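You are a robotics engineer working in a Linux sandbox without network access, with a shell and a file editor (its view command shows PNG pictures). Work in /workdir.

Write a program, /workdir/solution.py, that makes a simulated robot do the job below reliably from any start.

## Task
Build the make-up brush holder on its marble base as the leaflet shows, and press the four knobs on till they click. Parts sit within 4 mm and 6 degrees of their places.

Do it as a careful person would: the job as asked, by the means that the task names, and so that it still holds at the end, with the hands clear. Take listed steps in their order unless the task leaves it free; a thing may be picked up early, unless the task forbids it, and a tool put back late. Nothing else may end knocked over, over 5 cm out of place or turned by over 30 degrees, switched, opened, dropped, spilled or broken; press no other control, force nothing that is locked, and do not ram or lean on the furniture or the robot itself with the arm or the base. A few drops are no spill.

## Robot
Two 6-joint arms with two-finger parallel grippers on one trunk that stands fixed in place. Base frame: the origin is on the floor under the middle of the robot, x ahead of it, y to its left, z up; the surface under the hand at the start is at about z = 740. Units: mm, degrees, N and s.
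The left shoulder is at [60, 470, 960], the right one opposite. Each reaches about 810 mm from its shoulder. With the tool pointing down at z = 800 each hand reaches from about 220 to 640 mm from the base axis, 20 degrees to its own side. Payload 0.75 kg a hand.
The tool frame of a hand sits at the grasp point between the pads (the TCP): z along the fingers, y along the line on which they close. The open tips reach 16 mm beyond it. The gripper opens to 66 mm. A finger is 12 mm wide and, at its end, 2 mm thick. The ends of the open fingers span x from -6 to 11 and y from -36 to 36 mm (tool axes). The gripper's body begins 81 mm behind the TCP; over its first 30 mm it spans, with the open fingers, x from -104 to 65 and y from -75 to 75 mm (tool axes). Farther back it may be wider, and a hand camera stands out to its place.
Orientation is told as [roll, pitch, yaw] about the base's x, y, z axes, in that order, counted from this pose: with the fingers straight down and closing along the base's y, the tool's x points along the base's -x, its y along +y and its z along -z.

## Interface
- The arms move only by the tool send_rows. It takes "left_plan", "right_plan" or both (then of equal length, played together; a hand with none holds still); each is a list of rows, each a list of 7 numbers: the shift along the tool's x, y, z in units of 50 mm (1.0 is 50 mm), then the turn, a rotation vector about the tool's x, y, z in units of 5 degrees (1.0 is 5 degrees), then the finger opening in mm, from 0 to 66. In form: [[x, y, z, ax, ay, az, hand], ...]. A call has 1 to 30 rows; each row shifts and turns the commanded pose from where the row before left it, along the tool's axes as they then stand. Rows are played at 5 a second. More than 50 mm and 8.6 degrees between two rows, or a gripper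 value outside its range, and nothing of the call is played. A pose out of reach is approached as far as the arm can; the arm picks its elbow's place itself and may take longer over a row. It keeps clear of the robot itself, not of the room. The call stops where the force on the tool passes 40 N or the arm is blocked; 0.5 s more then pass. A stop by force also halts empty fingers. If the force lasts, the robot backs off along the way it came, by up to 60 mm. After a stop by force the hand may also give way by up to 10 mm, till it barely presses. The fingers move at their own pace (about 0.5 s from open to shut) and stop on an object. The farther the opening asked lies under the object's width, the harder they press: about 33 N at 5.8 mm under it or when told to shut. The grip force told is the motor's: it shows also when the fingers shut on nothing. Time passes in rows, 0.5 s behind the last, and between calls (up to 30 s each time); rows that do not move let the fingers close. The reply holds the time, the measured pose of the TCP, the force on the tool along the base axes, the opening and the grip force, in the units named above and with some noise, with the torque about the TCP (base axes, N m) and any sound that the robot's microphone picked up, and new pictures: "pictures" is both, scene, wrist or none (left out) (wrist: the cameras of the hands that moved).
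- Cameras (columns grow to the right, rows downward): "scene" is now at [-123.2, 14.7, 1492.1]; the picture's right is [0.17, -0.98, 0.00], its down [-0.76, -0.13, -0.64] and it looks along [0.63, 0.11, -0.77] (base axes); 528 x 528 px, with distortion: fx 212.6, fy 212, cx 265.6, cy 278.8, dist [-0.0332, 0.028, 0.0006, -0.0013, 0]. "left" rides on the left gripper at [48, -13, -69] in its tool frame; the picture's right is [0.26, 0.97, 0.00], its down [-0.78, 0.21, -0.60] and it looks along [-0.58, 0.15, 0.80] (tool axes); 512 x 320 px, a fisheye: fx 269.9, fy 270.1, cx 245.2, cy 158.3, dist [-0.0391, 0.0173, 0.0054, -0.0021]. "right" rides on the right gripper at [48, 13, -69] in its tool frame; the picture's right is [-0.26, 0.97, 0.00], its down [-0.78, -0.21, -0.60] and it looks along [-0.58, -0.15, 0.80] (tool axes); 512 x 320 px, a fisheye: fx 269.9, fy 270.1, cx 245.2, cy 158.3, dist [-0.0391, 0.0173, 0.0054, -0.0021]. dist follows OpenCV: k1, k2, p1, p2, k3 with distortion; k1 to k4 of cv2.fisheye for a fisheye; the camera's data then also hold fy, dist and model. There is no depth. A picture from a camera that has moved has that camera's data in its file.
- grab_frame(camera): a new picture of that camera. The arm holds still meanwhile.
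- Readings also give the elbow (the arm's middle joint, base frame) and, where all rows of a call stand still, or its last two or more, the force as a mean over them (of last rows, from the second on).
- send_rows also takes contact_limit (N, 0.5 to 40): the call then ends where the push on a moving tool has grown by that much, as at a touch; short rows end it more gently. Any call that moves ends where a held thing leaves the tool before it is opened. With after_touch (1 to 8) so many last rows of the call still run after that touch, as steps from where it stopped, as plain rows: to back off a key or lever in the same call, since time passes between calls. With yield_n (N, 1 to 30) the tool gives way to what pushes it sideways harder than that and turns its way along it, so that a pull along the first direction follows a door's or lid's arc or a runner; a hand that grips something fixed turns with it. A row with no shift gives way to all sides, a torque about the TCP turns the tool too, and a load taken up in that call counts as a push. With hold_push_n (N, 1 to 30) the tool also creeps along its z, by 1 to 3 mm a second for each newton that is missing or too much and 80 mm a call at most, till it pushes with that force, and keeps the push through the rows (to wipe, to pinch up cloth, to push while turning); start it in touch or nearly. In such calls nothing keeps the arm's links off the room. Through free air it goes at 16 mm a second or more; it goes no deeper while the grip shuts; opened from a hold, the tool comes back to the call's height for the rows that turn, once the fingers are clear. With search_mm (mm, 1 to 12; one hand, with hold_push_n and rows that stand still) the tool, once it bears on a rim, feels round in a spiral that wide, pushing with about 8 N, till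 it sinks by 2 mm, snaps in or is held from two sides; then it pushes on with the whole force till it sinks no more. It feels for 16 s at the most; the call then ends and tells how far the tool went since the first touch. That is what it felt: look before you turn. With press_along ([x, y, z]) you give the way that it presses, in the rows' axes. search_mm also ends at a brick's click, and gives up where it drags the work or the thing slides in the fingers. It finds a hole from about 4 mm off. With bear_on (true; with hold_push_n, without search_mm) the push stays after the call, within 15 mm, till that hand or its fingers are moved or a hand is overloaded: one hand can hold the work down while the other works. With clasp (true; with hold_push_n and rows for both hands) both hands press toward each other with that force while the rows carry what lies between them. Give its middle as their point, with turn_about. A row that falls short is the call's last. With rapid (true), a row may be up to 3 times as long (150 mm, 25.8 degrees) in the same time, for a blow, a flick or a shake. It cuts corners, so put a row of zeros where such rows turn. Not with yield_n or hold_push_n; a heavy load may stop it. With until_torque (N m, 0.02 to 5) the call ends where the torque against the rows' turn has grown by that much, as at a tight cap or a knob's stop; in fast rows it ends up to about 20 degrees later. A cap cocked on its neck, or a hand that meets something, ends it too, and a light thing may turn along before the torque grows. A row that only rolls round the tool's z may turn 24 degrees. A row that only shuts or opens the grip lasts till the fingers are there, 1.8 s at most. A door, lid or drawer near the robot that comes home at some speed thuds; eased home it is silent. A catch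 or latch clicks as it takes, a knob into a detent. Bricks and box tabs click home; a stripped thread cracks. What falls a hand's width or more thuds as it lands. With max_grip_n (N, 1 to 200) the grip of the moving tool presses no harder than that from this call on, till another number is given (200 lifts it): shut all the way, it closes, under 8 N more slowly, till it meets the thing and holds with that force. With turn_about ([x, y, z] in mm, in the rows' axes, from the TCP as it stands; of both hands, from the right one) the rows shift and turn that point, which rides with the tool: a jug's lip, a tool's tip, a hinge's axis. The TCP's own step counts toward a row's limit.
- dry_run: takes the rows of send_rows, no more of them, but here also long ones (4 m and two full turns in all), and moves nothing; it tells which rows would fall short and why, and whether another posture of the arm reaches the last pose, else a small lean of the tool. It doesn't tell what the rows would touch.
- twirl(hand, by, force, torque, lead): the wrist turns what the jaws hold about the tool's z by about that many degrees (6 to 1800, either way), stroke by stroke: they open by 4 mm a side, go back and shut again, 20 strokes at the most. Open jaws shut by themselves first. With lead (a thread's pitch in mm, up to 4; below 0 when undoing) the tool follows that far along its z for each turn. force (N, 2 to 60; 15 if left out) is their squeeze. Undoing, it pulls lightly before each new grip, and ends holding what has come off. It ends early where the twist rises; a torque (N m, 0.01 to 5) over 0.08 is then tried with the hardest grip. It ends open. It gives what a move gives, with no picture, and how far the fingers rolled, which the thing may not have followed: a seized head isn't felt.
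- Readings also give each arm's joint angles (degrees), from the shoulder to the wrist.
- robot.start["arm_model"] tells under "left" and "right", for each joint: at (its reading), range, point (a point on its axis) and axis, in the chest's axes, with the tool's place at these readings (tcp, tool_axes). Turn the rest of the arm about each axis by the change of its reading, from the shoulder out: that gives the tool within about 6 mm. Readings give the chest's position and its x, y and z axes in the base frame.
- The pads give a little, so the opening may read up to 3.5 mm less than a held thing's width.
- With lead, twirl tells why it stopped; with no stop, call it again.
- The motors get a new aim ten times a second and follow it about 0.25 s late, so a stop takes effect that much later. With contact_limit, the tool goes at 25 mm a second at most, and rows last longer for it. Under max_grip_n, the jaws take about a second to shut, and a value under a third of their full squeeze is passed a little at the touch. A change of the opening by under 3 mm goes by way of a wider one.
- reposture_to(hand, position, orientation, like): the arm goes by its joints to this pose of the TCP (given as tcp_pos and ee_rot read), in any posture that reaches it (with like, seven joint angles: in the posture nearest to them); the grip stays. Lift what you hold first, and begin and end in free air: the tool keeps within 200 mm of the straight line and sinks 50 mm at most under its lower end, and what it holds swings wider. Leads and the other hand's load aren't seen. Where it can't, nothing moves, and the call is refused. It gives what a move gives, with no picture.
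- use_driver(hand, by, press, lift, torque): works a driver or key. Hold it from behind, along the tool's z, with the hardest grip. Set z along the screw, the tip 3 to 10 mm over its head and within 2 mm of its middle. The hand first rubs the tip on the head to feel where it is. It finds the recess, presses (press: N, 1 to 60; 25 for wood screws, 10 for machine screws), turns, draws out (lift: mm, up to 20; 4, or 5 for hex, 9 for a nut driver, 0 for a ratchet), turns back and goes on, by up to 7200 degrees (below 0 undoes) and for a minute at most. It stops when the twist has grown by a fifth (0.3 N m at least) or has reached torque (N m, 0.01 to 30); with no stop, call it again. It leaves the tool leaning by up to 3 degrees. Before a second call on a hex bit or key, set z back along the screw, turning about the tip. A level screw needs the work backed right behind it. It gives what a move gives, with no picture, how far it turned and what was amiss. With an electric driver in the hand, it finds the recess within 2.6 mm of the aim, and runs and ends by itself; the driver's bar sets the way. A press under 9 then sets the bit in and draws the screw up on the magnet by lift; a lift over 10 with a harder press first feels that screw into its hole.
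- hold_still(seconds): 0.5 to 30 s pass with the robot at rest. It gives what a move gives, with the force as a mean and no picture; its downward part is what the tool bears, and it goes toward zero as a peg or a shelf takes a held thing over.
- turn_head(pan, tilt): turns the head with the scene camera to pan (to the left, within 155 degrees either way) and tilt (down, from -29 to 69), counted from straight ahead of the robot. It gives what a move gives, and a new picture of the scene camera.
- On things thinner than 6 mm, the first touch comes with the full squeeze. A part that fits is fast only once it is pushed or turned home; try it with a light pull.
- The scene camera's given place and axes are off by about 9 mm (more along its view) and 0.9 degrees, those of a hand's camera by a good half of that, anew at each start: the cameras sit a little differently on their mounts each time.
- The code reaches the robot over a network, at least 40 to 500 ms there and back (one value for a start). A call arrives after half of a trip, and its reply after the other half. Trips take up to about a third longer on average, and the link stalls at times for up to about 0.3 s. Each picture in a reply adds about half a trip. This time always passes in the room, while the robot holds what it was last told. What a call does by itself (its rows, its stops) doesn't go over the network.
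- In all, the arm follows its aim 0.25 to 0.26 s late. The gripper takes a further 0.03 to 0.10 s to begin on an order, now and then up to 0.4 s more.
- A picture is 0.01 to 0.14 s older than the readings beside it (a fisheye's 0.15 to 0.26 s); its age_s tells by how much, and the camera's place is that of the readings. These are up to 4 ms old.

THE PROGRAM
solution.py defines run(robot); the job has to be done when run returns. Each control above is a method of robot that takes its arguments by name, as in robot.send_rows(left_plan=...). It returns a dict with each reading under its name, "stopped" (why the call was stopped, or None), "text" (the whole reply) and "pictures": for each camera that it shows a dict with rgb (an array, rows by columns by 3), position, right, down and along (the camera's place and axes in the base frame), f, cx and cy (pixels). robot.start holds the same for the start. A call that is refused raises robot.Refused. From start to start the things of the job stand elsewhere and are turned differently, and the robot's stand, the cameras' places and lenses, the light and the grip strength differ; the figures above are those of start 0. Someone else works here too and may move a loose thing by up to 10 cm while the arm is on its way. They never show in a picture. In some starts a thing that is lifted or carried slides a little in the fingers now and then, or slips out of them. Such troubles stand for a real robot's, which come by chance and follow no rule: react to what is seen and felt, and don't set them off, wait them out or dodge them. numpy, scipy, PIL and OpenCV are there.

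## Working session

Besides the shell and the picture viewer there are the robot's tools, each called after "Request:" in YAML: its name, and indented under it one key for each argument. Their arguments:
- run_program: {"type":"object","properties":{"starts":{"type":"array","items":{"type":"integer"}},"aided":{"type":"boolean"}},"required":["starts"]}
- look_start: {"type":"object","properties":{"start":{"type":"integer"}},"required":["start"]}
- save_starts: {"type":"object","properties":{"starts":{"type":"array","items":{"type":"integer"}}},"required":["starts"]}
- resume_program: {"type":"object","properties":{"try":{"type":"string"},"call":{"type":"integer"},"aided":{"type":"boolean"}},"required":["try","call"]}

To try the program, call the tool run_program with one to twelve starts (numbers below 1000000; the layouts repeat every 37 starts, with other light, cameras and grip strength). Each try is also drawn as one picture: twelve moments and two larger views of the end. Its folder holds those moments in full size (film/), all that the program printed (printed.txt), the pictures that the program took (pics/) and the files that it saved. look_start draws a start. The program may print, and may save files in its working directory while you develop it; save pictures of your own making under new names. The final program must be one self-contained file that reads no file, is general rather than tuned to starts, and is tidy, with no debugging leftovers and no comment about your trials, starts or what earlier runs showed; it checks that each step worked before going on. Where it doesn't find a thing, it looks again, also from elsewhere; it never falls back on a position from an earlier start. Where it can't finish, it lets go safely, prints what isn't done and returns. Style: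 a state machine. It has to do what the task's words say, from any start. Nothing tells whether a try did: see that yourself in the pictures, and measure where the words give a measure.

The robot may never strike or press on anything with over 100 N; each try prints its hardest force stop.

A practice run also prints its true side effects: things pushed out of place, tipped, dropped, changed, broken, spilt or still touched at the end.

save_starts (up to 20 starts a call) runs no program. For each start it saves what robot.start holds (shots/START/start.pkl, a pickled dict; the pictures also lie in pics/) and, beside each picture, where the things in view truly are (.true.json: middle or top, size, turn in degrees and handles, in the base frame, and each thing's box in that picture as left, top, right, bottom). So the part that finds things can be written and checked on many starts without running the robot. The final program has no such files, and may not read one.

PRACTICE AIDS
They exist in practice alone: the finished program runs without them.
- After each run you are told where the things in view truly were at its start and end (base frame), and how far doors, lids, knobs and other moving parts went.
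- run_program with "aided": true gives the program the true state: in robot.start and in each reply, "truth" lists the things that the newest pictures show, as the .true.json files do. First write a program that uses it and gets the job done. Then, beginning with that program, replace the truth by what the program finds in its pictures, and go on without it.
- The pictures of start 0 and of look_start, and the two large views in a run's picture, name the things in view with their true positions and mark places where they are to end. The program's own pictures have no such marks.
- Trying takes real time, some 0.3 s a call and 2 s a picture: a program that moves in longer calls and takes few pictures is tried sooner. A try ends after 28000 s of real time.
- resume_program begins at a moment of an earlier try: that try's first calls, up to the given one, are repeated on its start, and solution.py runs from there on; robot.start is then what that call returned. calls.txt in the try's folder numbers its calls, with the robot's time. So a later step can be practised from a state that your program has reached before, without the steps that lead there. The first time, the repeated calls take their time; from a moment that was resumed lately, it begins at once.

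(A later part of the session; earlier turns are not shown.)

```bash
cd /workdir && cat src/a_geom.py src/b_shapes.py
```

```text
"""Builds the make-up brush holder: dividers, posts, panes, frame and knobs on the marble base."""
import heapq
import itertools

import cv2
import numpy as np
from scipy.spatial.transform import Rotation

# ---------------------------------------------------------------- geometry

TABLE_Z = 740.0
DOWN = np.diag([-1.0, 1.0, -1.0])
UP = np.array([0.0, 0.0, 1.0])
RAD = np.pi / 180


def turn(vec):
    """Rotation matrix of a rotation vector in degrees."""
    return cv2.Rodrigues(np.asarray(vec, float) * RAD)[0]


def turn_of(R):
    """Rotation vector, in degrees, of a rotation matrix."""
    return Rotation.from_matrix(R).as_rotvec(degrees=True)


def frame(pos=(0, 0, 0), R=None, yaw=0.0):
    T = np.eye(4)
    T[:3, :3] = turn([0, 0, yaw]) if R is None else R
    T[:3, 3] = pos
    return T


def inverse(T):
    return frame(-T[:3, :3].T @ T[:3, 3], T[:3, :3].T)


def apply(T, points):
    return np.asarray(points, float) @ T[:3, :3].T + T[:3, 3]


def twist(v):
    return frame(v[:3], turn(v[3:6]))


def twist_of(T):
    return np.r_[T[:3, 3], turn_of(T[:3, :3])]


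def shifted(T, d):
    return frame(T[:3, 3] + d, T[:3, :3])


def about(point, vec):
    """A turn about a point."""
    return frame(point, turn(vec)) @ frame(-np.asarray(point, float))


def raised(height):
    return frame((0, 0, height))


def gap(A, B):
    """Shift and turn, along the world's axes, that take pose A to pose B."""
    return np.r_[B[:3, 3] - A[:3, 3], turn_of(B[:3, :3] @ A[:3, :3].T)]


def nudged(T, v):
    return frame(T[:3, 3] + v[:3], turn(v[3:6]) @ T[:3, :3])


def adjoint(T):
    """Maps a small twist in the frame T (mm, degrees) to the outer frame."""
    R, A = T[:3, :3], np.zeros((6, 6))
    A[:3, :3] = A[3:, 3:] = R
    A[:3, 3:] = np.cross(T[:3, 3], R.T).T * RAD
    return A


def norm(v):
    return float(np.linalg.norm(v))


def unit(v):
    v = np.asarray(v, float)
    return v / (np.linalg.norm(v, axis=-1, keepdims=True) + 1e-12)


def wrap(angle, period=360.0):
    return (angle + period / 2) % period - period / 2


def yaw_of(T):
    return np.degrees(np.arctan2(T[1, 0] - T[0, 1], T[0, 0] + T[1, 1]))


def lean_of(T):
    return np.degrees(np.arccos(np.clip(T[2, 2], -1, 1)))


def bearing(v):
    return np.degrees(np.arctan2(v[1], v[0]))


def hand_axes(heading, tilt=0.0):
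    """Tool pointing down, its camera looking along heading, the fingers tilted that way."""
    return turn([0, 0, heading]) @ turn([0, -tilt, 0]) @ DOWN


def read_pose(reply, side):
    R = Rotation.from_euler("xyz", reply[side + "_ee_rot"], degrees=True).as_matrix()
    return frame(reply[side + "_tcp_pos"], R @ DOWN)


def camera_pose(pic):
    u, _, v = np.linalg.svd(np.c_[pic["right"], pic["down"], pic["along"]])
    return frame(pic["position"], u @ v)


def project(pic, P):
    """Pixels of points given in the camera's frame."""
    k = pic["dist"]
    if pic["model"] == "fisheye":
        r = np.hypot(P[..., 0], P[..., 1]) + 1e-9
        t = np.minimum(np.arctan2(r, P[..., 2]), 1.6)
        s = t * t
        d = t * (1 + s * (k[0] + s * (k[1] + s * (k[2] + s * k[3])))) / r
        x, y = d * P[..., 0], d * P[..., 1]
    else:
        z = np.maximum(P[..., 2], 1e-3)
        a, b = P[..., 0] / z, P[..., 1] / z
        s = np.minimum(a * a + b * b, 4.0)
        d = 1 + s * (k[0] + s * (k[1] + s * k[4]))
        x = a * d + 2 * k[2] * a * b + k[3] * (s + 2 * a * a)
        y = b * d + 2 * k[3] * a * b + k[2] * (s + 2 * b * b)
    return np.stack([pic["f"] * x + pic["cx"], pic["fy"] * y + pic["cy"]], -1)


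def rays(pic, uv):
    """Unit rays, in the camera's frame, through pixels."""
    K = np.array([[pic["f"], 0, pic["cx"]], [0, pic["fy"], pic["cy"]], [0, 0, 1.0]])
    uv = np.asarray(uv, float).reshape(-1, 1, 2)
    undo = cv2.fisheye.undistortPoints if pic["model"] == "fisheye" else cv2.undistortPoints
    xy = undo(uv, K, np.asarray(pic["dist"], float)).reshape(-1, 2)
    return unit(np.c_[xy, np.ones(len(xy))])


def sample(image, uv, nearest=False, border=0):
    uv = uv.astype(np.float32)
    mode = cv2.INTER_NEAREST if nearest else cv2.INTER_LINEAR
    return cv2.remap(image, uv[..., 0], uv[..., 1], mode, borderValue=border)


# ---------------------------------------------------------------- shapes of the parts

# How the logarithm of (red, green, blue) changes on stepping off a material.
OFF_GOLD = (0.0, -0.7, 0.7)
OFF_PINK = (-0.5, 1.0, -0.5)
OFF_TEAL = (0.8, -0.8, 0.0)
OFF_WHITE = (0.3, -0.25, -0.35)
OFF_GREY = (0.9, 0.0, -0.9)
OFF_BLACK = (0.6, 0.3, 0.0)
DARKER = (-0.33, -0.33, -0.33)
ANY = (0.0, 0.0, 0.0)

GOLD, PINK, GREEN, GREY, PALE, WOOD = range(6)  # the colours that are told apart

BASE_HALF, BASE_HEIGHT = 60.0, 17.0
PITCH, SOCKET_HALF, SOCKET_DEPTH = 44.0, 8.2, 11.5
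GROOVE_HALF, GROOVE_WIDTH, GROOVE_DEPTH = 38.9, 3.8, 4.0
POST_HALF, POST_BODY, POST_HEIGHT, PIN_RADIUS = 7.85, 95.0, 112.0, 2.9
PLATE_HALF = 1.5
PANE_SIZE, DIVIDER_SIZE = (79.0, 83.0), (77.0, 80.0)
FRAME_HALF, FRAME_INNER, FRAME_HEIGHT, HOLE_RADIUS = 54.0, 37.0, 6.0, 3.4
KNOB_RADIUS, KNOB_HEIGHT = 8.8, 17.7


class Shape:
    """Edge points and dots of colour of a thing, with the boxes that it fills."""

    def __init__(self, colour):
        self.colour = colour
        self.rows = np.zeros((0, 20))  # point, tangent, two face normals, two contrasts, share, step
        self.dots = np.zeros((0, 5))  # point, colour, weight
        self.boxes = []
        self.profile = None

    def edge(self, a, b, n1, n2, crease=ANY, rim=None, step=3.0, margin=1.0, worth=None):
        """A straight edge between two faces; crease is the contrast from the first to the second."""
        a, b = np.array(a, float), np.array(b, float)
        length = norm(b - a)
        count = max(1, int((length - 2 * margin) / step) + 1)
        along = np.linspace(margin, length - margin, count) if count > 1 else np.array([length / 2])
        worth = min(count, 1 + length / 30) if worth is None else worth
        rest = np.r_[unit(b - a), n1, n2, self.colour if rim is None else rim, crease, worth / count, step]
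        points = a + np.outer(along, unit(b - a))
        self.rows = np.r_[self.rows, np.c_[points, np.tile(rest, (count, 1))]]

    def loop(self, corners, z, facing=1, trim=1.0, **options):
        """The edges round a level face; corners run anticlockwise round the solid."""
        for a, b in zip(corners, np.roll(corners, -1, 0)):
            out = unit([b[1] - a[1], a[0] - b[0], 0])
            self.edge((*a, z), (*b, z), (0, 0, facing), out, margin=trim, **options)

    def ring(self, centre, radius, z, facing=1, hole=False, count=12, **options):
        angles = np.arange(count) * 2 * np.pi / count * (-1 if hole else 1)
        corners = np.c_[np.cos(angles), np.sin(angles)] * radius / np.cos(np.pi / count) + centre
        self.loop(corners, z, facing, worth=3 / count, step=9.0, trim=0.0, **options)

    def box(self, low, high):
        self.boxes.append((low, high))

    def paint(self, points, tint, weight=1.0):
        """Points that show a colour; with a weight below 0, points that do not."""
        self.dots = np.r_[self.dots, np.c_[points, np.tile((tint, weight / len(points)), (len(points), 1))]]

    def cloud(self):
        """A few points that span the part."""
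        return self.rows[::1 + len(self.rows) // 90, :3]

    def seen_from(self, eye):
        """Rows of point, tangent, outward direction, contrast, share, step and a mark for rims."""
        r = self.rows
        view = eye - r[:, :3]
        first, second = (view * r[:, 6:9]).sum(1) > 0, (view * r[:, 9:12]).sum(1) > 0
        rim = (first ^ second)[:, None]
        out = np.where(rim, r[:, 6:9] + r[:, 9:12], r[:, 9:12] - r[:, 6:9])
        rows = np.c_[r[:, :6], out, np.where(rim, r[:, 12:15], r[:, 15:18]), r[:, 18:20], rim][first | second]
        return rows if self.profile is None else np.r_[rows, self.round_rim(eye)]

    def round_rim(self, eye):
        """The outline of the turned portion, whose profile holds radius, height and slope."""
        radius, z, slope = self.profile.T
        out_r, out_z = np.cos(slope * RAD), np.sin(slope * RAD)
        c = (out_r * radius + out_z * (z - eye[2])) / (out_r * norm(eye[:2]) + 1e-9)
        keep = np.tile(abs(c) < 1, 2)
        swing = np.arccos(np.clip(c, -1, 1))
        phi = np.arctan2(eye[1], eye[0]) + np.r_[swing, -swing]
        radial = np.c_[np.cos(phi), np.sin(phi)]
        points = np.c_[radial * np.tile(radius, 2)[:, None], np.tile(z, 2)]
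        normal = np.c_[radial * np.tile(out_r, 2)[:, None], np.tile(out_z, 2)]
        rest = np.tile(np.r_[self.colour, 0.3, 1.5, 1.0], (len(phi), 1))
        return np.c_[points, unit(np.cross(normal, eye - points)), normal, rest][keep]


def rectangle(half_x, half_y, centre=(0, 0)):
    return np.array([(-half_x, -half_y), (half_x, -half_y), (half_x, half_y), (-half_x, half_y)]) + centre


def square(half, z, stops):
    """Points on the four sides of a level square."""
    side = np.array([(half, y, z) for y in stops])
    return np.concatenate([side @ turn([0, 0, 90 * k]).T for k in range(4)])


CORNERS = rectangle(PITCH, PITCH)


def base_shape():
    """Origin in the middle of the top face."""
    s = Shape(OFF_GREY)
    s.loop(rectangle(BASE_HALF, BASE_HALF), 0, trim=6.0, step=4.0, crease=DARKER)
    for corner in CORNERS:
        s.loop(rectangle(SOCKET_HALF, SOCKET_HALF, corner)[::-1], 0, crease=DARKER, rim=DARKER, step=2.5)
    w, n = GROOVE_WIDTH / 2, GROOVE_HALF
    arm = np.array([(w, -w, 0), (n, -w, 0), (n, w, 0)])
    cross = np.concatenate([arm @ turn([0, 0, 90 * k]).T for k in range(4)])[::-1, :2]
    s.loop(cross, 0, crease=DARKER, rim=DARKER, trim=1.5)
    s.box((-BASE_HALF + 1, -BASE_HALF + 1, -BASE_HEIGHT), (BASE_HALF - 1, BASE_HALF - 1, 0))
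    s.paint(np.r_[square(55, 0, (-28, 0, 28, 55)), square(22, 0, (22,))], PALE, 1.0)
    s.paint(square(67, 0, (-50, -25, 0, 25, 50)), PALE, -0.8)
    s.paint(square(PITCH, 0, (PITCH,)), PALE, -0.2)
    return s


def plate_shape(size, colour, tint, slot=None):
    """Origin in the middle of the lower edge, x along it; slot gives the heights of the cut."""
    s = Shape(colour)
    w, h, t = size[0] / 2, size[1], PLATE_HALF
    spans = [(-w, w)] if slot is None else [(-w, -4.0), (4.0, w)]
    for y in (-1, 1):
        for x in (-1, 1):
            s.edge((x * w, y * t, 0), (x * w, y * t, h), (0, y, 0), (x, 0, 0), margin=2.5)
            if slot:
                s.edge((x * 1.9, y * t, slot[0]), (x * 1.9, y * t, slot[1]), (0, y, 0), (-x, 0, 0), margin=5.0)
        for a, b in spans:
            s.edge((a, y * t, h), (b, y * t, h), (0, y, 0), (0, 0, 1), margin=2.5)
            s.edge((a, y * t, 0), (b, y * t, 0), (0, y, 0), (0, 0, -1), margin=2.5)
    for x in (-1, 1):
        s.edge((x * w, -t, h), (x * w, t, h), (x, 0, 0), (0, 0, 1), worth=0.5)
    if slot is None:
        s.box((-w, -t, 0), (w, t, h))
    else:
        s.box((-w, -t, 0), (-1.9, t, h))
        s.box((1.9, -t, 0), (w, t, h))
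        s.box((-3, -t, slot[1] % h), (3, t, slot[0] or h))
    s.paint([(x, 0, z) for x in (7 - w, 10, w - 7) for z in (h - 30, h - 6)], tint)
    return s


def post_shape():
    """Origin in the middle of the foot."""
    s = Shape(OFF_GOLD)
    a, g, top = POST_HALF, 2.0, POST_BODY
    for k in range(4):
        R = turn([0, 0, 90 * k])
        x, y = R[:, 0], R[:, 1]
        s.edge(a * (x + y), a * (x + y) + top * UP, x, y, margin=3.0)
        for side in (-1, 1):
            lip = a * x + side * g * y
            s.edge(lip, lip + top * UP, x, -side * y, crease=DARKER, rim=DARKER, margin=4.0, step=4.0, worth=2)
            for z, facing in ((0, -UP), (top, UP)):
                s.edge(lip + z * UP, a * (x + side * y) + z * UP, x, facing, step=1.5, margin=1.4, worth=0.7)
    s.profile = np.array([(PIN_RADIUS, top + z, 0) for z in (2, 4, 6, 8, 10, 12)])
    s.ring((0, 0), 1.6, POST_HEIGHT - 0.3, count=6)
    s.box((-a, -a, 0), (a, a, top))
    s.box((-2, -2, top), (2, 2, POST_HEIGHT))
    s.paint([(0, 0, z) for z in (22, 45, 68, 91)], GOLD)
    return s


def frame_shape():
    """Origin in the middle of the underside."""
    s = Shape(OFF_GOLD)
    a, b, h = FRAME_HALF, FRAME_INNER, FRAME_HEIGHT
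    for z, facing in ((h, 1), (0, -1)):
        s.loop(rectangle(a, a), z, facing, trim=6.0, step=4.0)
        s.loop(rectangle(b, b)[::-1], z, facing, trim=4.0, step=4.0)
    for corner in CORNERS:
        s.ring(corner, HOLE_RADIUS, h, hole=True, crease=DARKER, rim=DARKER)
    for low, high in (((-a, -a), (a, -b)), ((-a, b), (a, a)), ((-a, -b), (-b, b)), ((b, -b), (a, b))):
        s.box((*low, 0), (*high, h))
    s.paint(square(46, h, (-30, 0, 30)), GOLD, 2.0)
    s.paint(np.r_[square(25, h, (0,)), square(64, h, (-30, 30))], GOLD, -1.0)
    return s


def knob_shape():
    """Origin in the middle of the foot: a cylinder with a half ball on it."""
    s = Shape(OFF_WHITE)
    r, neck = KNOB_RADIUS, KNOB_HEIGHT - KNOB_RADIUS
    dome = [(r * np.cos(a * RAD), neck + r * np.sin(a * RAD), a) for a in range(3, 90, 6)]
    s.profile = np.array([(r, z, 0) for z in np.linspace(1.5, neck - 1, 4)] + dome)
    for angle in range(0, 360, 20):
        out, along = turn([0, 0, angle])[:, :2].T
        s.edge(r * out - along, r * out + along, out, -UP, worth=0.3)
    s.box((-7, -7, 0), (7, 7, 16))
    s.paint(np.r_[square(3.5, 11, (0,)), [(0, 0, 15)]], PALE, 1.0)
    s.paint(np.r_[square(19, 9, (0,)), square(14, 9, (14,))], PALE, -1.5)
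    return s


def block_shape(*boxes):
    """An obstacle that is never fitted."""
    s = Shape(ANY)
    s.boxes = list(boxes)
    return s


def leaflet_shape():
    """A sheet that leans back on an easel; origin in the middle of its foot."""
    s = block_shape(*(((15 * k - 4, -214, 0), (170, 214, 34 * k + 34)) for k in range(8)))
    lean = turn([0, 25, 0]).T
    for weight, y, z in ((1.0, 202, 9), (-1.0, 220, -12)):
        rim = [(0, v, z) for v in np.linspace(-195, 195, 14)] + [(0, v, h) for v in (-y, y) for h in range(20, 150, 30)]
        s.paint(np.array(rim) @ lean, PALE, weight)
    return s


DECK = block_shape(((-300, -620, 800), (188, 620, 835)))  # the plate that the arms stand on
RACK = block_shape(((-75, -27, 0), (75, 223, 10)), ((-31, -17, 0), (-17, 217, 29)), ((17, -17, 0), (31, 217, 29)))
BOARD = block_shape(((-172, -125, 0), (28, 125, 9)), ((-15, -112, 0), (15, 112, 22)),
                    ((-162, 20, 0), (-38, 30, 21)), ((-162, 80, 0), (-38, 90, 21)))


# One finger: x and z as in the tool's frame, y outward from its tip's inner face.
FINGER_EDGES = (((6.4, 0, 16), (-0.86, 0, 16), (0, -0.5, 1)),
                ((-1.7, 0.25, 13.6), (-23.25, 6.25, -45), (-1, -1, 0.3)),
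                ((9.3, 3.1, 14), (17.7, 21.4, -28.2), (1, 1, 0.5)))
FINGER_HULLS = ([(7, 0, 16), (-1, 0, 16), (9, 2.2, 16), (-1, 2.2, 16), (19, 5, -38), (20, 25, -38),
                 (-20, 5, -38), (-20, 25, -38)],
                [(x, y, z) for y in (5, 29) for x, z in ((19, -38), (26, -45), (28, -53), (24, -60), (20, -62),
                                                         (-26, -62), (-20, -38))],
                [(x, y, z) for x in (-26, 20) for y in (6, 32) for z in (-60, -85)])
BODY_HULLS = ([(x, y, z) for x in (-22, 22) for y in (-75, 75) for z in (-81, -110)],
              [(x, y, z) for x in (-30, 30) for y in (-32, 32) for z in (-81, -230)],
              [(x, y, z) for x in (-106, -30) for y in (-26, 26) for z in (-81, -140)],
              [(x, y, z) for x in (22, 68) for y in (-28, 28) for z in (-58, -100)])


def finger_hulls(width):
    return [(np.array(h) + (0, width / 2, 0)) * (1, side, 1) for h in FINGER_HULLS for side in (-1, 1)]


def fingers_shape(width):
    s = Shape(OFF_BLACK)
    for side in (-1, 1):
        for a, b, out in FINGER_EDGES:
            a, b = ((np.array(p) + (0, width / 2, 0)) * (1, side, 1) for p in (a, b))
            towards = unit(np.array([48, 0, -69]) - (a + b) / 2)
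            across = unit(np.cross(b - a, towards))
            across *= np.sign(across @ (np.array(out) * (1, side, 1)))
            s.edge(a, b, 0.2 * across + towards, 0.2 * across - towards, step=2.0, margin=1.8, worth=norm(b - a) / 7)
    return s
```

```bash
cd /workdir && cat src/c_filter.py
```

```text
# ---------------------------------------------------------------- what is known of the poses

class Belief:
    """A Kalman filter over the arms' errors and the poses of the cameras and the parts."""

    def __init__(self):
        self.cov = np.zeros((0, 0))
        self.members = []

    def join(self, member, size):
        start = len(self.cov)
        self.cov = np.pad(self.cov, (0, size))
        self.members.append(member)
        return slice(start, start + size)

    def forget(self, slot, sigmas):
        self.cov[slot, :] = self.cov[:, slot] = 0
        self.cov[slot, slot] = np.diag(np.square(np.asarray(sigmas, float)))

    def root(self):
        values, vectors = np.linalg.eigh((self.cov + self.cov.T) / 2)
        keep = values > 1e-9
        return vectors[:, keep] * np.sqrt(values[keep])

    def correct(self, change):
        for member in self.members:
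            member.correct(change[member.slot])

    def save(self):
        return [member.local.copy() for member in self.members], self.cov.copy()

    def restore(self, saved):
        for member, local in zip(self.members, saved[0]):
            member.local = local.copy()
        self.cov = saved[1].copy()


class Body:
    """A frame whose pose in its parent's frame is uncertain."""

    def __init__(self, belief, name, shape=None):
        self.belief, self.name, self.shape = belief, name, shape
        self.slot = belief.join(self, 6)
        self.parent, self.local, self.placed = None, np.eye(4), False

    def put(self, parent, local, sigmas):
        self.parent, self.local, self.placed = parent, local, True
        self.belief.forget(self.slot, sigmas)

    def found(self):
        return self.placed and (not isinstance(self.parent, Body) or self.parent.found())

    def loosen(self, sigmas, about=None):
        """Adds doubt along the axes of this frame, or of the world pose given."""
        A = np.eye(6) if about is None else adjoint(inverse(self.pose()) @ about)
        self.belief.cov[self.slot, self.slot] += A @ np.diag(np.square(sigmas)) @ A.T

    def fade(self, keep, sigmas):
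        """Lets a small random offset drift on."""
        self.local = twist(keep * twist_of(self.local))
        self.belief.cov[self.slot, :] *= keep
        self.belief.cov[:, self.slot] *= keep
        self.loosen(np.sqrt(1 - keep ** 2) * np.asarray(sigmas))

    def join(self, parent):
        """Goes over to another parent, staying where it is."""
        T, A = self.pose(), np.eye(len(self.belief.cov))
        A[self.slot] = adjoint(inverse(T)) @ (self.slope() - (0 if parent is None else parent.slope()))
        self.belief.cov = A @ self.belief.cov @ A.T
        self.parent, self.local = parent, T if parent is None else inverse(parent.pose()) @ T

    def correct(self, change):
        self.local = self.local @ twist(change)

    def pose(self):
        return self.local if self.parent is None else self.parent.pose() @ self.local

    def place(self):
        return self.pose()[:3, 3]

    def slope(self):
        """How the pose's twist about the world's origin depends on the filter's state."""
        A = np.zeros((6, len(self.belief.cov))) if self.parent is None else self.parent.slope()
        A[:, self.slot] += adjoint(self.pose())
        return A


class Chain:
    """An arm's kinematics; its state holds the joints' offsets and how they give under weight."""

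    UPPER, FOREARM, HAND = np.array([59.6, 0.0, 300.0]), 300.0, 199.7
    LOWEST = np.array([-120, -60, 35, -130, 14, -168])
    HIGHEST = np.array([120, 66, 165, 130, 120, 168])
    ERRORS = [0, 0, 0, 0, 0, 0, 0.02, -0.1, -0.2, -0.2]
    ERROR_SIGMAS = [1.1, 0.9, 0.9, 2.6, 1.8, 2.6, 0.05, 0.12, 0.3, 0.5]

    def __init__(self, belief, shoulder):
        self.belief, self.slot, self.shoulder = belief, belief.join(self, 10), shoulder
        self.local = np.array(self.ERRORS)
        belief.forget(self.slot, self.ERROR_SIGMAS)
        self.q, self.cache = np.zeros(6), (None, None)

    def walk(self, q):
        """The tool's pose, and the joints' points and axes, at angles q."""
        waist = turn([0, 0, q[0]])
        fore = waist @ turn([0, q[1] + q[2], 0])
        rolled = fore @ turn([0, 0, q[3]])
        R = rolled @ turn([0, q[4], 0]) @ turn([0, 0, q[5]])
        elbow = self.shoulder + waist @ turn([0, q[1], 0]) @ self.UPPER
        wrist = elbow + self.FOREARM * fore[:, 2]
        points = np.array([self.shoulder, self.shoulder, elbow, wrist, wrist, wrist])
        axes = np.array([UP, waist[:, 1], waist[:, 1], fore[:, 2], rolled[:, 1], R[:, 2]])
        return frame(wrist + self.HAND * R[:, 2], R), points, axes

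    def forward(self, q):
        return self.walk(q)[0]

    def solve(self, T):
        """The angles that give pose T with the elbow up; a stretched arm if it is too far."""
        x, y, h = T[:3, 3] - self.HAND * T[:3, 2] - self.shoulder
        a, b, r = norm(self.UPPER), self.FOREARM, np.hypot(x, y)
        crook = np.arctan2(self.UPPER[0], self.UPPER[2])
        bend = np.arccos(np.clip((r * r + h * h - a * a - b * b) / (2 * a * b), -1, 1))
        lift = np.arctan2(r, h) - np.arctan2(b * np.sin(bend), a + b * np.cos(bend))
        q = np.degrees([np.arctan2(y, x), lift - crook, bend + crook])
        M = (turn([0, 0, q[0]]) @ turn([0, q[1] + q[2], 0])).T @ T[:3, :3]
        wrist = [np.arctan2(M[1, 2], M[0, 2]), np.arccos(np.clip(M[2, 2], -1, 1)), np.arctan2(M[2, 1], -M[2, 0])]
        return np.r_[q, np.degrees(wrist)]

    def allows(self, q):
        return bool((q > self.LOWEST).all() and (q < self.HIGHEST).all())

    def jacobian(self, q, point):
        _, points, axes = self.walk(q)
        return np.r_[np.cross(axes, point - points).T * RAD, axes.T]

    def loads(self, q):
        """The rough torques of the arm's weight on the four joints that bear it."""
        T, points, axes = self.walk(q)
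        arms = np.array([points[2], points[3], apply(T, (-8, 0, -110))]) - points[1:5, None]
        masses = np.array([(0.55, 0.6, 0.85), (0, 0.6, 0.85), (0, 0, 0.85), (0, 0, 0.85)])
        moment = (arms * masses[..., None]).sum(1)
        return (moment[:, 0] * axes[1:5, 1] - moment[:, 1] * axes[1:5, 0]) * 0.00981

    def error(self, q):
        """True angles less read angles."""
        return self.local[:6] + np.r_[0, self.local[6:] * self.loads(q), 0]

    def correct(self, change):
        self.local = self.local + change

    def pose(self):
        key = self.q.tobytes() + self.local.tobytes()
        if self.cache[0] != key:
            self.cache = key, self.forward(self.q + self.error(self.q))
        return self.cache[1]

    def slope(self):
        J = self.jacobian(self.q + self.error(self.q), np.zeros(3))
        A = np.zeros((6, len(self.belief.cov)))
        A[:, self.slot] = np.c_[J, J[:, 1:5] * self.loads(self.q)]
        return A


def blocked(eye, points, bodies):
    """Tells which points lie behind a part."""
    result = np.zeros(len(points), bool)
    for body in bodies if len(points) else ():
        into = inverse(body.pose())
        origin = apply(into, eye)
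        ray = apply(into, points) - origin + 1e-9
        boxes = np.array(body.shape.boxes, float)
        a, b = (boxes[:, None, 0] + 0.2 - origin) / ray, (boxes[:, None, 1] - 0.2 - origin) / ray
        enter, leave = np.minimum(a, b).max(-1), np.maximum(a, b).min(-1)
        result |= ((enter < leave) & (enter < 1) & (leave > 0)).any(0)
    return result


class View:
    """One picture, and the fit of the parts' edges to it."""

    PIXEL_SIGMA = 0.4

    def __init__(self, pic, camera, bodies, hulls):
        self.pic, self.camera, self.bodies, self.belief = pic, camera, bodies, camera.belief
        self.image = cv2.GaussianBlur(pic["rgb"].astype(np.float32), (0, 0), 0.6)
        self.rng = np.random.default_rng(0)
        self.hidden = np.zeros(self.image.shape[:2], np.uint8)
        for hull in hulls:
            self.cover(hull)
        self.hidden[cv2.blur(pic["rgb"].max(-1), (3, 3)) < 7] = 1
        self.hidden = cv2.dilate(self.hidden, np.ones((7, 7), np.uint8))
        self.support = self.exposed = 0.0

    def pixels(self, points):
        return project(self.pic, apply(inverse(self.camera.pose()), points))

    def cover(self, hull):
        """Marks the pixels behind a convex piece of a hand."""
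        P = apply(inverse(self.camera.pose()), hull)
        cloud = np.concatenate([(P[:, None] * t + P[None] * (1 - t)).reshape(-1, 3) for t in (0.15, 0.3, 0.5, 1)])
        cloud = cloud[cloud[:, 2] > 0.15 * np.linalg.norm(cloud, axis=1)]
        if len(cloud) > 2:
            flat = cv2.convexHull((cloud[:, :2] / cloud[:, 2:]).astype(np.float32))[:, 0]
            ends = unit(np.c_[flat, np.ones(len(flat))])
            t = np.linspace(0, 1, 6)[None, :, None]
            rim = (ends[:, None] * (1 - t) + np.roll(ends, -1, 0)[:, None] * t).reshape(-1, 3)
            cv2.fillPoly(self.hidden, [np.round(project(self.pic, rim)).astype(np.int32)], 1)

    def edges(self, bodies):
        """The visible edge points of the bodies: pixel, normal, contrast, share and slope."""
        C = self.camera.pose()
        rows = []
        for k, body in enumerate(bodies):
            T = body.pose()
            r = body.shape.seen_from(apply(inverse(T), C[:3, 3]))
            R = T[:3, :3].T
            rows.append(np.c_[apply(T, r[:, :3]), r[:, 3:6] @ R, r[:, 6:9] @ R, r[:, 9:], np.full(len(r), k)])
        r = np.concatenate(rows)
        r = r[unit(r[:, :3] - C[:3, 3]) @ C[:3, 2] > 0.3]
        uv = self.pixels(r[:, :3])
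        inside = ((uv > 3) & (uv < np.array(self.hidden.shape[::-1]) - 4)).all(1)
        r, uv = r[inside], uv[inside]
        keep = (self.hidden[uv[:, 1].astype(int), uv[:, 0].astype(int)] == 0) & ~blocked(C[:3, 3], r[:, :3], self.bodies)
        r, uv = r[keep], uv[keep]
        rate = np.stack([self.pixels(r[:, :3] + 0.05 * e) - uv for e in np.eye(3)], -1) / 0.05
        along = np.einsum("nij,nj->ni", rate, r[:, 3:6])
        normal = unit(np.c_[-along[:, 1], along[:, 0]])
        pull = np.einsum("ni,nij->nj", normal, rate)
        sign = np.where((pull * r[:, 6:9]).sum(1) < 0, -1.0, 1.0)[:, None]
        normal, pull = normal * sign, pull * sign
        spacing = np.linalg.norm(along, axis=1) * r[:, 13]
        share = r[:, 12] * np.clip(spacing / 1.5, 0.1, 1) * self.clearness(uv, normal, spacing, r[:, 14] > 0)
        lever = np.c_[pull, np.cross(r[:, :3], pull) * RAD]
        slope, owner, own = np.zeros((len(r), len(self.belief.cov))), r[:, 15].astype(int), self.camera.slope()
        for k, body in enumerate(bodies):
            slope[owner == k] = lever[owner == k] @ (body.slope() - own)
        keep = share > 0
        return uv[keep], normal[keep], r[keep, 9:12], share[keep], slope[keep]

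    @staticmethod
    def clearness(uv, normal, spacing, rim):
        """Less trust for edge points with a parallel edge right beside them."""
        uv, normal = uv.astype(np.float32), normal.astype(np.float32)
        tangent = np.c_[-normal[:, 1], normal[:, 0]]
        across = abs(normal @ uv.T - (normal * uv).sum(1)[:, None])
        along = abs(tangent @ uv.T - (tangent * uv).sum(1)[:, None])
        near = (across < 2.8) & (along < 0.6 * spacing[None]) & (abs(normal @ normal.T) > 0.9)
        np.fill_diagonal(near, False)
        return np.where(near.any(1), np.where(rim, 0.35, 0.1), 1.0)

    def peaks(self, uv, normal, contrast, reach):
        """Offsets and merits of the strongest steps in colour along each normal."""
        steps = np.arange(-reach - 1.5, reach + 1.51, 0.5)
        line = uv[:, None] + normal[:, None] * steps[None, :, None]
        side = np.c_[-normal[:, 1], normal[:, 0]][:, None]
        profile = sum(sample(self.image, line + side * k) for k in (-1.5, 0, 1.5)) / 3
        change = profile[:, 3:] - profile[:, :-3]
        change = (change[:, 1:] + change[:, :-1]) / 2
        size = np.linalg.norm(change, axis=-1)
        relative = change / (profile[:, 2:-2] + 18)
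        plain = np.sqrt(np.square(relative).mean(-1))
        fitting = (relative * contrast[:, None]).sum(-1)
        strength = np.where(fitting > -0.25 * plain, 0.7 * plain + np.maximum(fitting, 0), 0.25 * plain)
        strength[sample(self.hidden, line[:, 2:-2], True, 1) > 0] = 0
        a, b, c = size[:, :-2], size[:, 1:-1], size[:, 2:]
        merit = np.square(strength[:, 1:-1])
        merit = merit / (merit + 0.09 ** 2) * ((b >= a) & (b > c))
        offset = steps[3:-3] + 0.25 * (a - c) / np.minimum(a - 2 * b + c, -1e-6)
        best = np.argsort(-merit, axis=1)[:, :int(3 + reach / 3)]
        return np.take_along_axis(offset, best, 1), np.take_along_axis(merit, best, 1)

    def settle(self, z, B, base, share, offset, merit, widths):
        """Lets the edges slide into the nearest peaks; gives state, information and matches."""
        for width in widths:
            miss = offset - (B @ z - base)[:, None]
            near = merit * np.exp(-0.5 * np.square(miss / width))
            total = near.sum(1)
            weight = share * total / (total + 0.25) / max(self.PIXEL_SIGMA, 0.6 * width) ** 2
            pull = (near * miss).sum(1) / (total + 1e-9)
            information = np.eye(len(z)) + B.T @ (B * weight[:, None])
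            z = z + np.linalg.solve(information, B.T @ (weight * pull) - z)
        return z, information, near.max(1)

    def search(self, B, share, offset, merit, reach):
        """The state, among many drawn from the prior, whose edges best meet the peaks."""
        scale = np.sqrt(np.square(B).sum(1).mean())
        widths = [w for w in (4.0, 2.6, 1.7, 1.1) if w < 0.5 * scale] + [0.9, 0.9]
        grid = np.arange(-reach, reach + 0.1, 0.5)
        table = (merit[..., None] * np.exp(-0.5 * np.square((offset[..., None] - grid) / widths[0]))).max(1)
        table = ((table - table.mean(1, keepdims=True)) * share[:, None]).astype(np.float32)
        table[:, [0, -1]] = 0
        draws = self.rng.normal(0, 1.3, (int(np.clip(400 * scale, 300, 5000)), B.shape[1]))
        draws[:, 8:] *= 0.4
        draws[0] = 0
        cells = np.clip(((draws @ B.T).astype(np.float32) + reach) * 2 + 0.5, 0, len(grid) - 1).astype(np.int32)
        scores = table[np.arange(len(B)), cells].sum(1) - 0.05 * np.square(draws[:, :8]).sum(1)
        results = []
        for k in [0, *np.argsort(-scores)[:int(np.clip(4 * scale, 6, 24))]]:
            z, _, match = self.settle(draws[k], B, 0.0, share, offset, merit, np.repeat(widths, 2))
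            results.append((share @ match - 0.12 * z @ z, z))
        return max(results, key=lambda result: result[0])[1]

    def fit(self, bodies, need=0.4, least=3.0):
        """Updates the belief from the bodies' edges; False, and no change, if they are not there."""
        saved, root = self.belief.save(), self.belief.root()
        uv, normal, contrast, share, slope = self.edges(bodies)
        self.support, self.exposed = 0.0, share.sum()
        if share.sum() < least:
            return False
        B = slope @ root
        reach = int(np.clip(3.5 * np.sqrt(np.square(B).sum(1)).max(), 4, 45))
        _, values, modes = np.linalg.svd(B, full_matrices=False)
        modes = modes[:max(1, int((values > 0.05 * np.sqrt(len(B))).sum()))].T
        few = slice(None, None, 1 + len(B) // 700)
        found = self.peaks(uv[few], normal[few], contrast[few], reach)
        z = modes @ self.search((B @ modes)[few], share[few] * few.step, *found, reach)
        self.belief.correct(root @ z)
        for widths in ((1.6, 1.6, 1.2, 1.0), (1.0, 0.8, 0.7, 0.7, 0.7)):
            uv, normal, contrast, share, slope = self.edges(bodies)
            if share.sum() < least:
                self.belief.restore(saved)
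                return False
            B = slope @ root
            new, information, match = self.settle(z, B, B @ z, share, *self.peaks(uv, normal, contrast, 4), widths)
            self.belief.correct(root @ (new - z))
            z = new
        self.support, self.exposed = share @ match / share.sum(), share.sum()
        if self.support < need or norm(z) > 7.5:
            self.belief.restore(saved)
            return False
        self.belief.cov = root @ np.linalg.solve(information, root.T)
        return True


def confirm(views, body, doubts, about=None, good=0.55):
    """Fits a body with ever more doubt until it matches well. False if it is not there, None if it is hidden."""
    belief = body.belief
    start, best, most, exposed = belief.save(), None, 0.0, 0.0
    for level, doubt in enumerate(doubts):
        belief.restore(start)
        body.loosen(doubt, about)
        fitted = [view for view in views if view.fit([body], need=0.42 if level else 0.3)]
        matched = sum(view.support * view.exposed for view in fitted)
        exposed = exposed if level else max(view.exposed for view in views)
        if best is None or matched > 1.2 * most + 1.2:
            best, most = belief.save(), matched
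        if exposed < 3 or matched > good * sum(view.exposed for view in views):
            break
    belief.restore(best)
    return True if most > 0 else False if exposed > 5 else None
```

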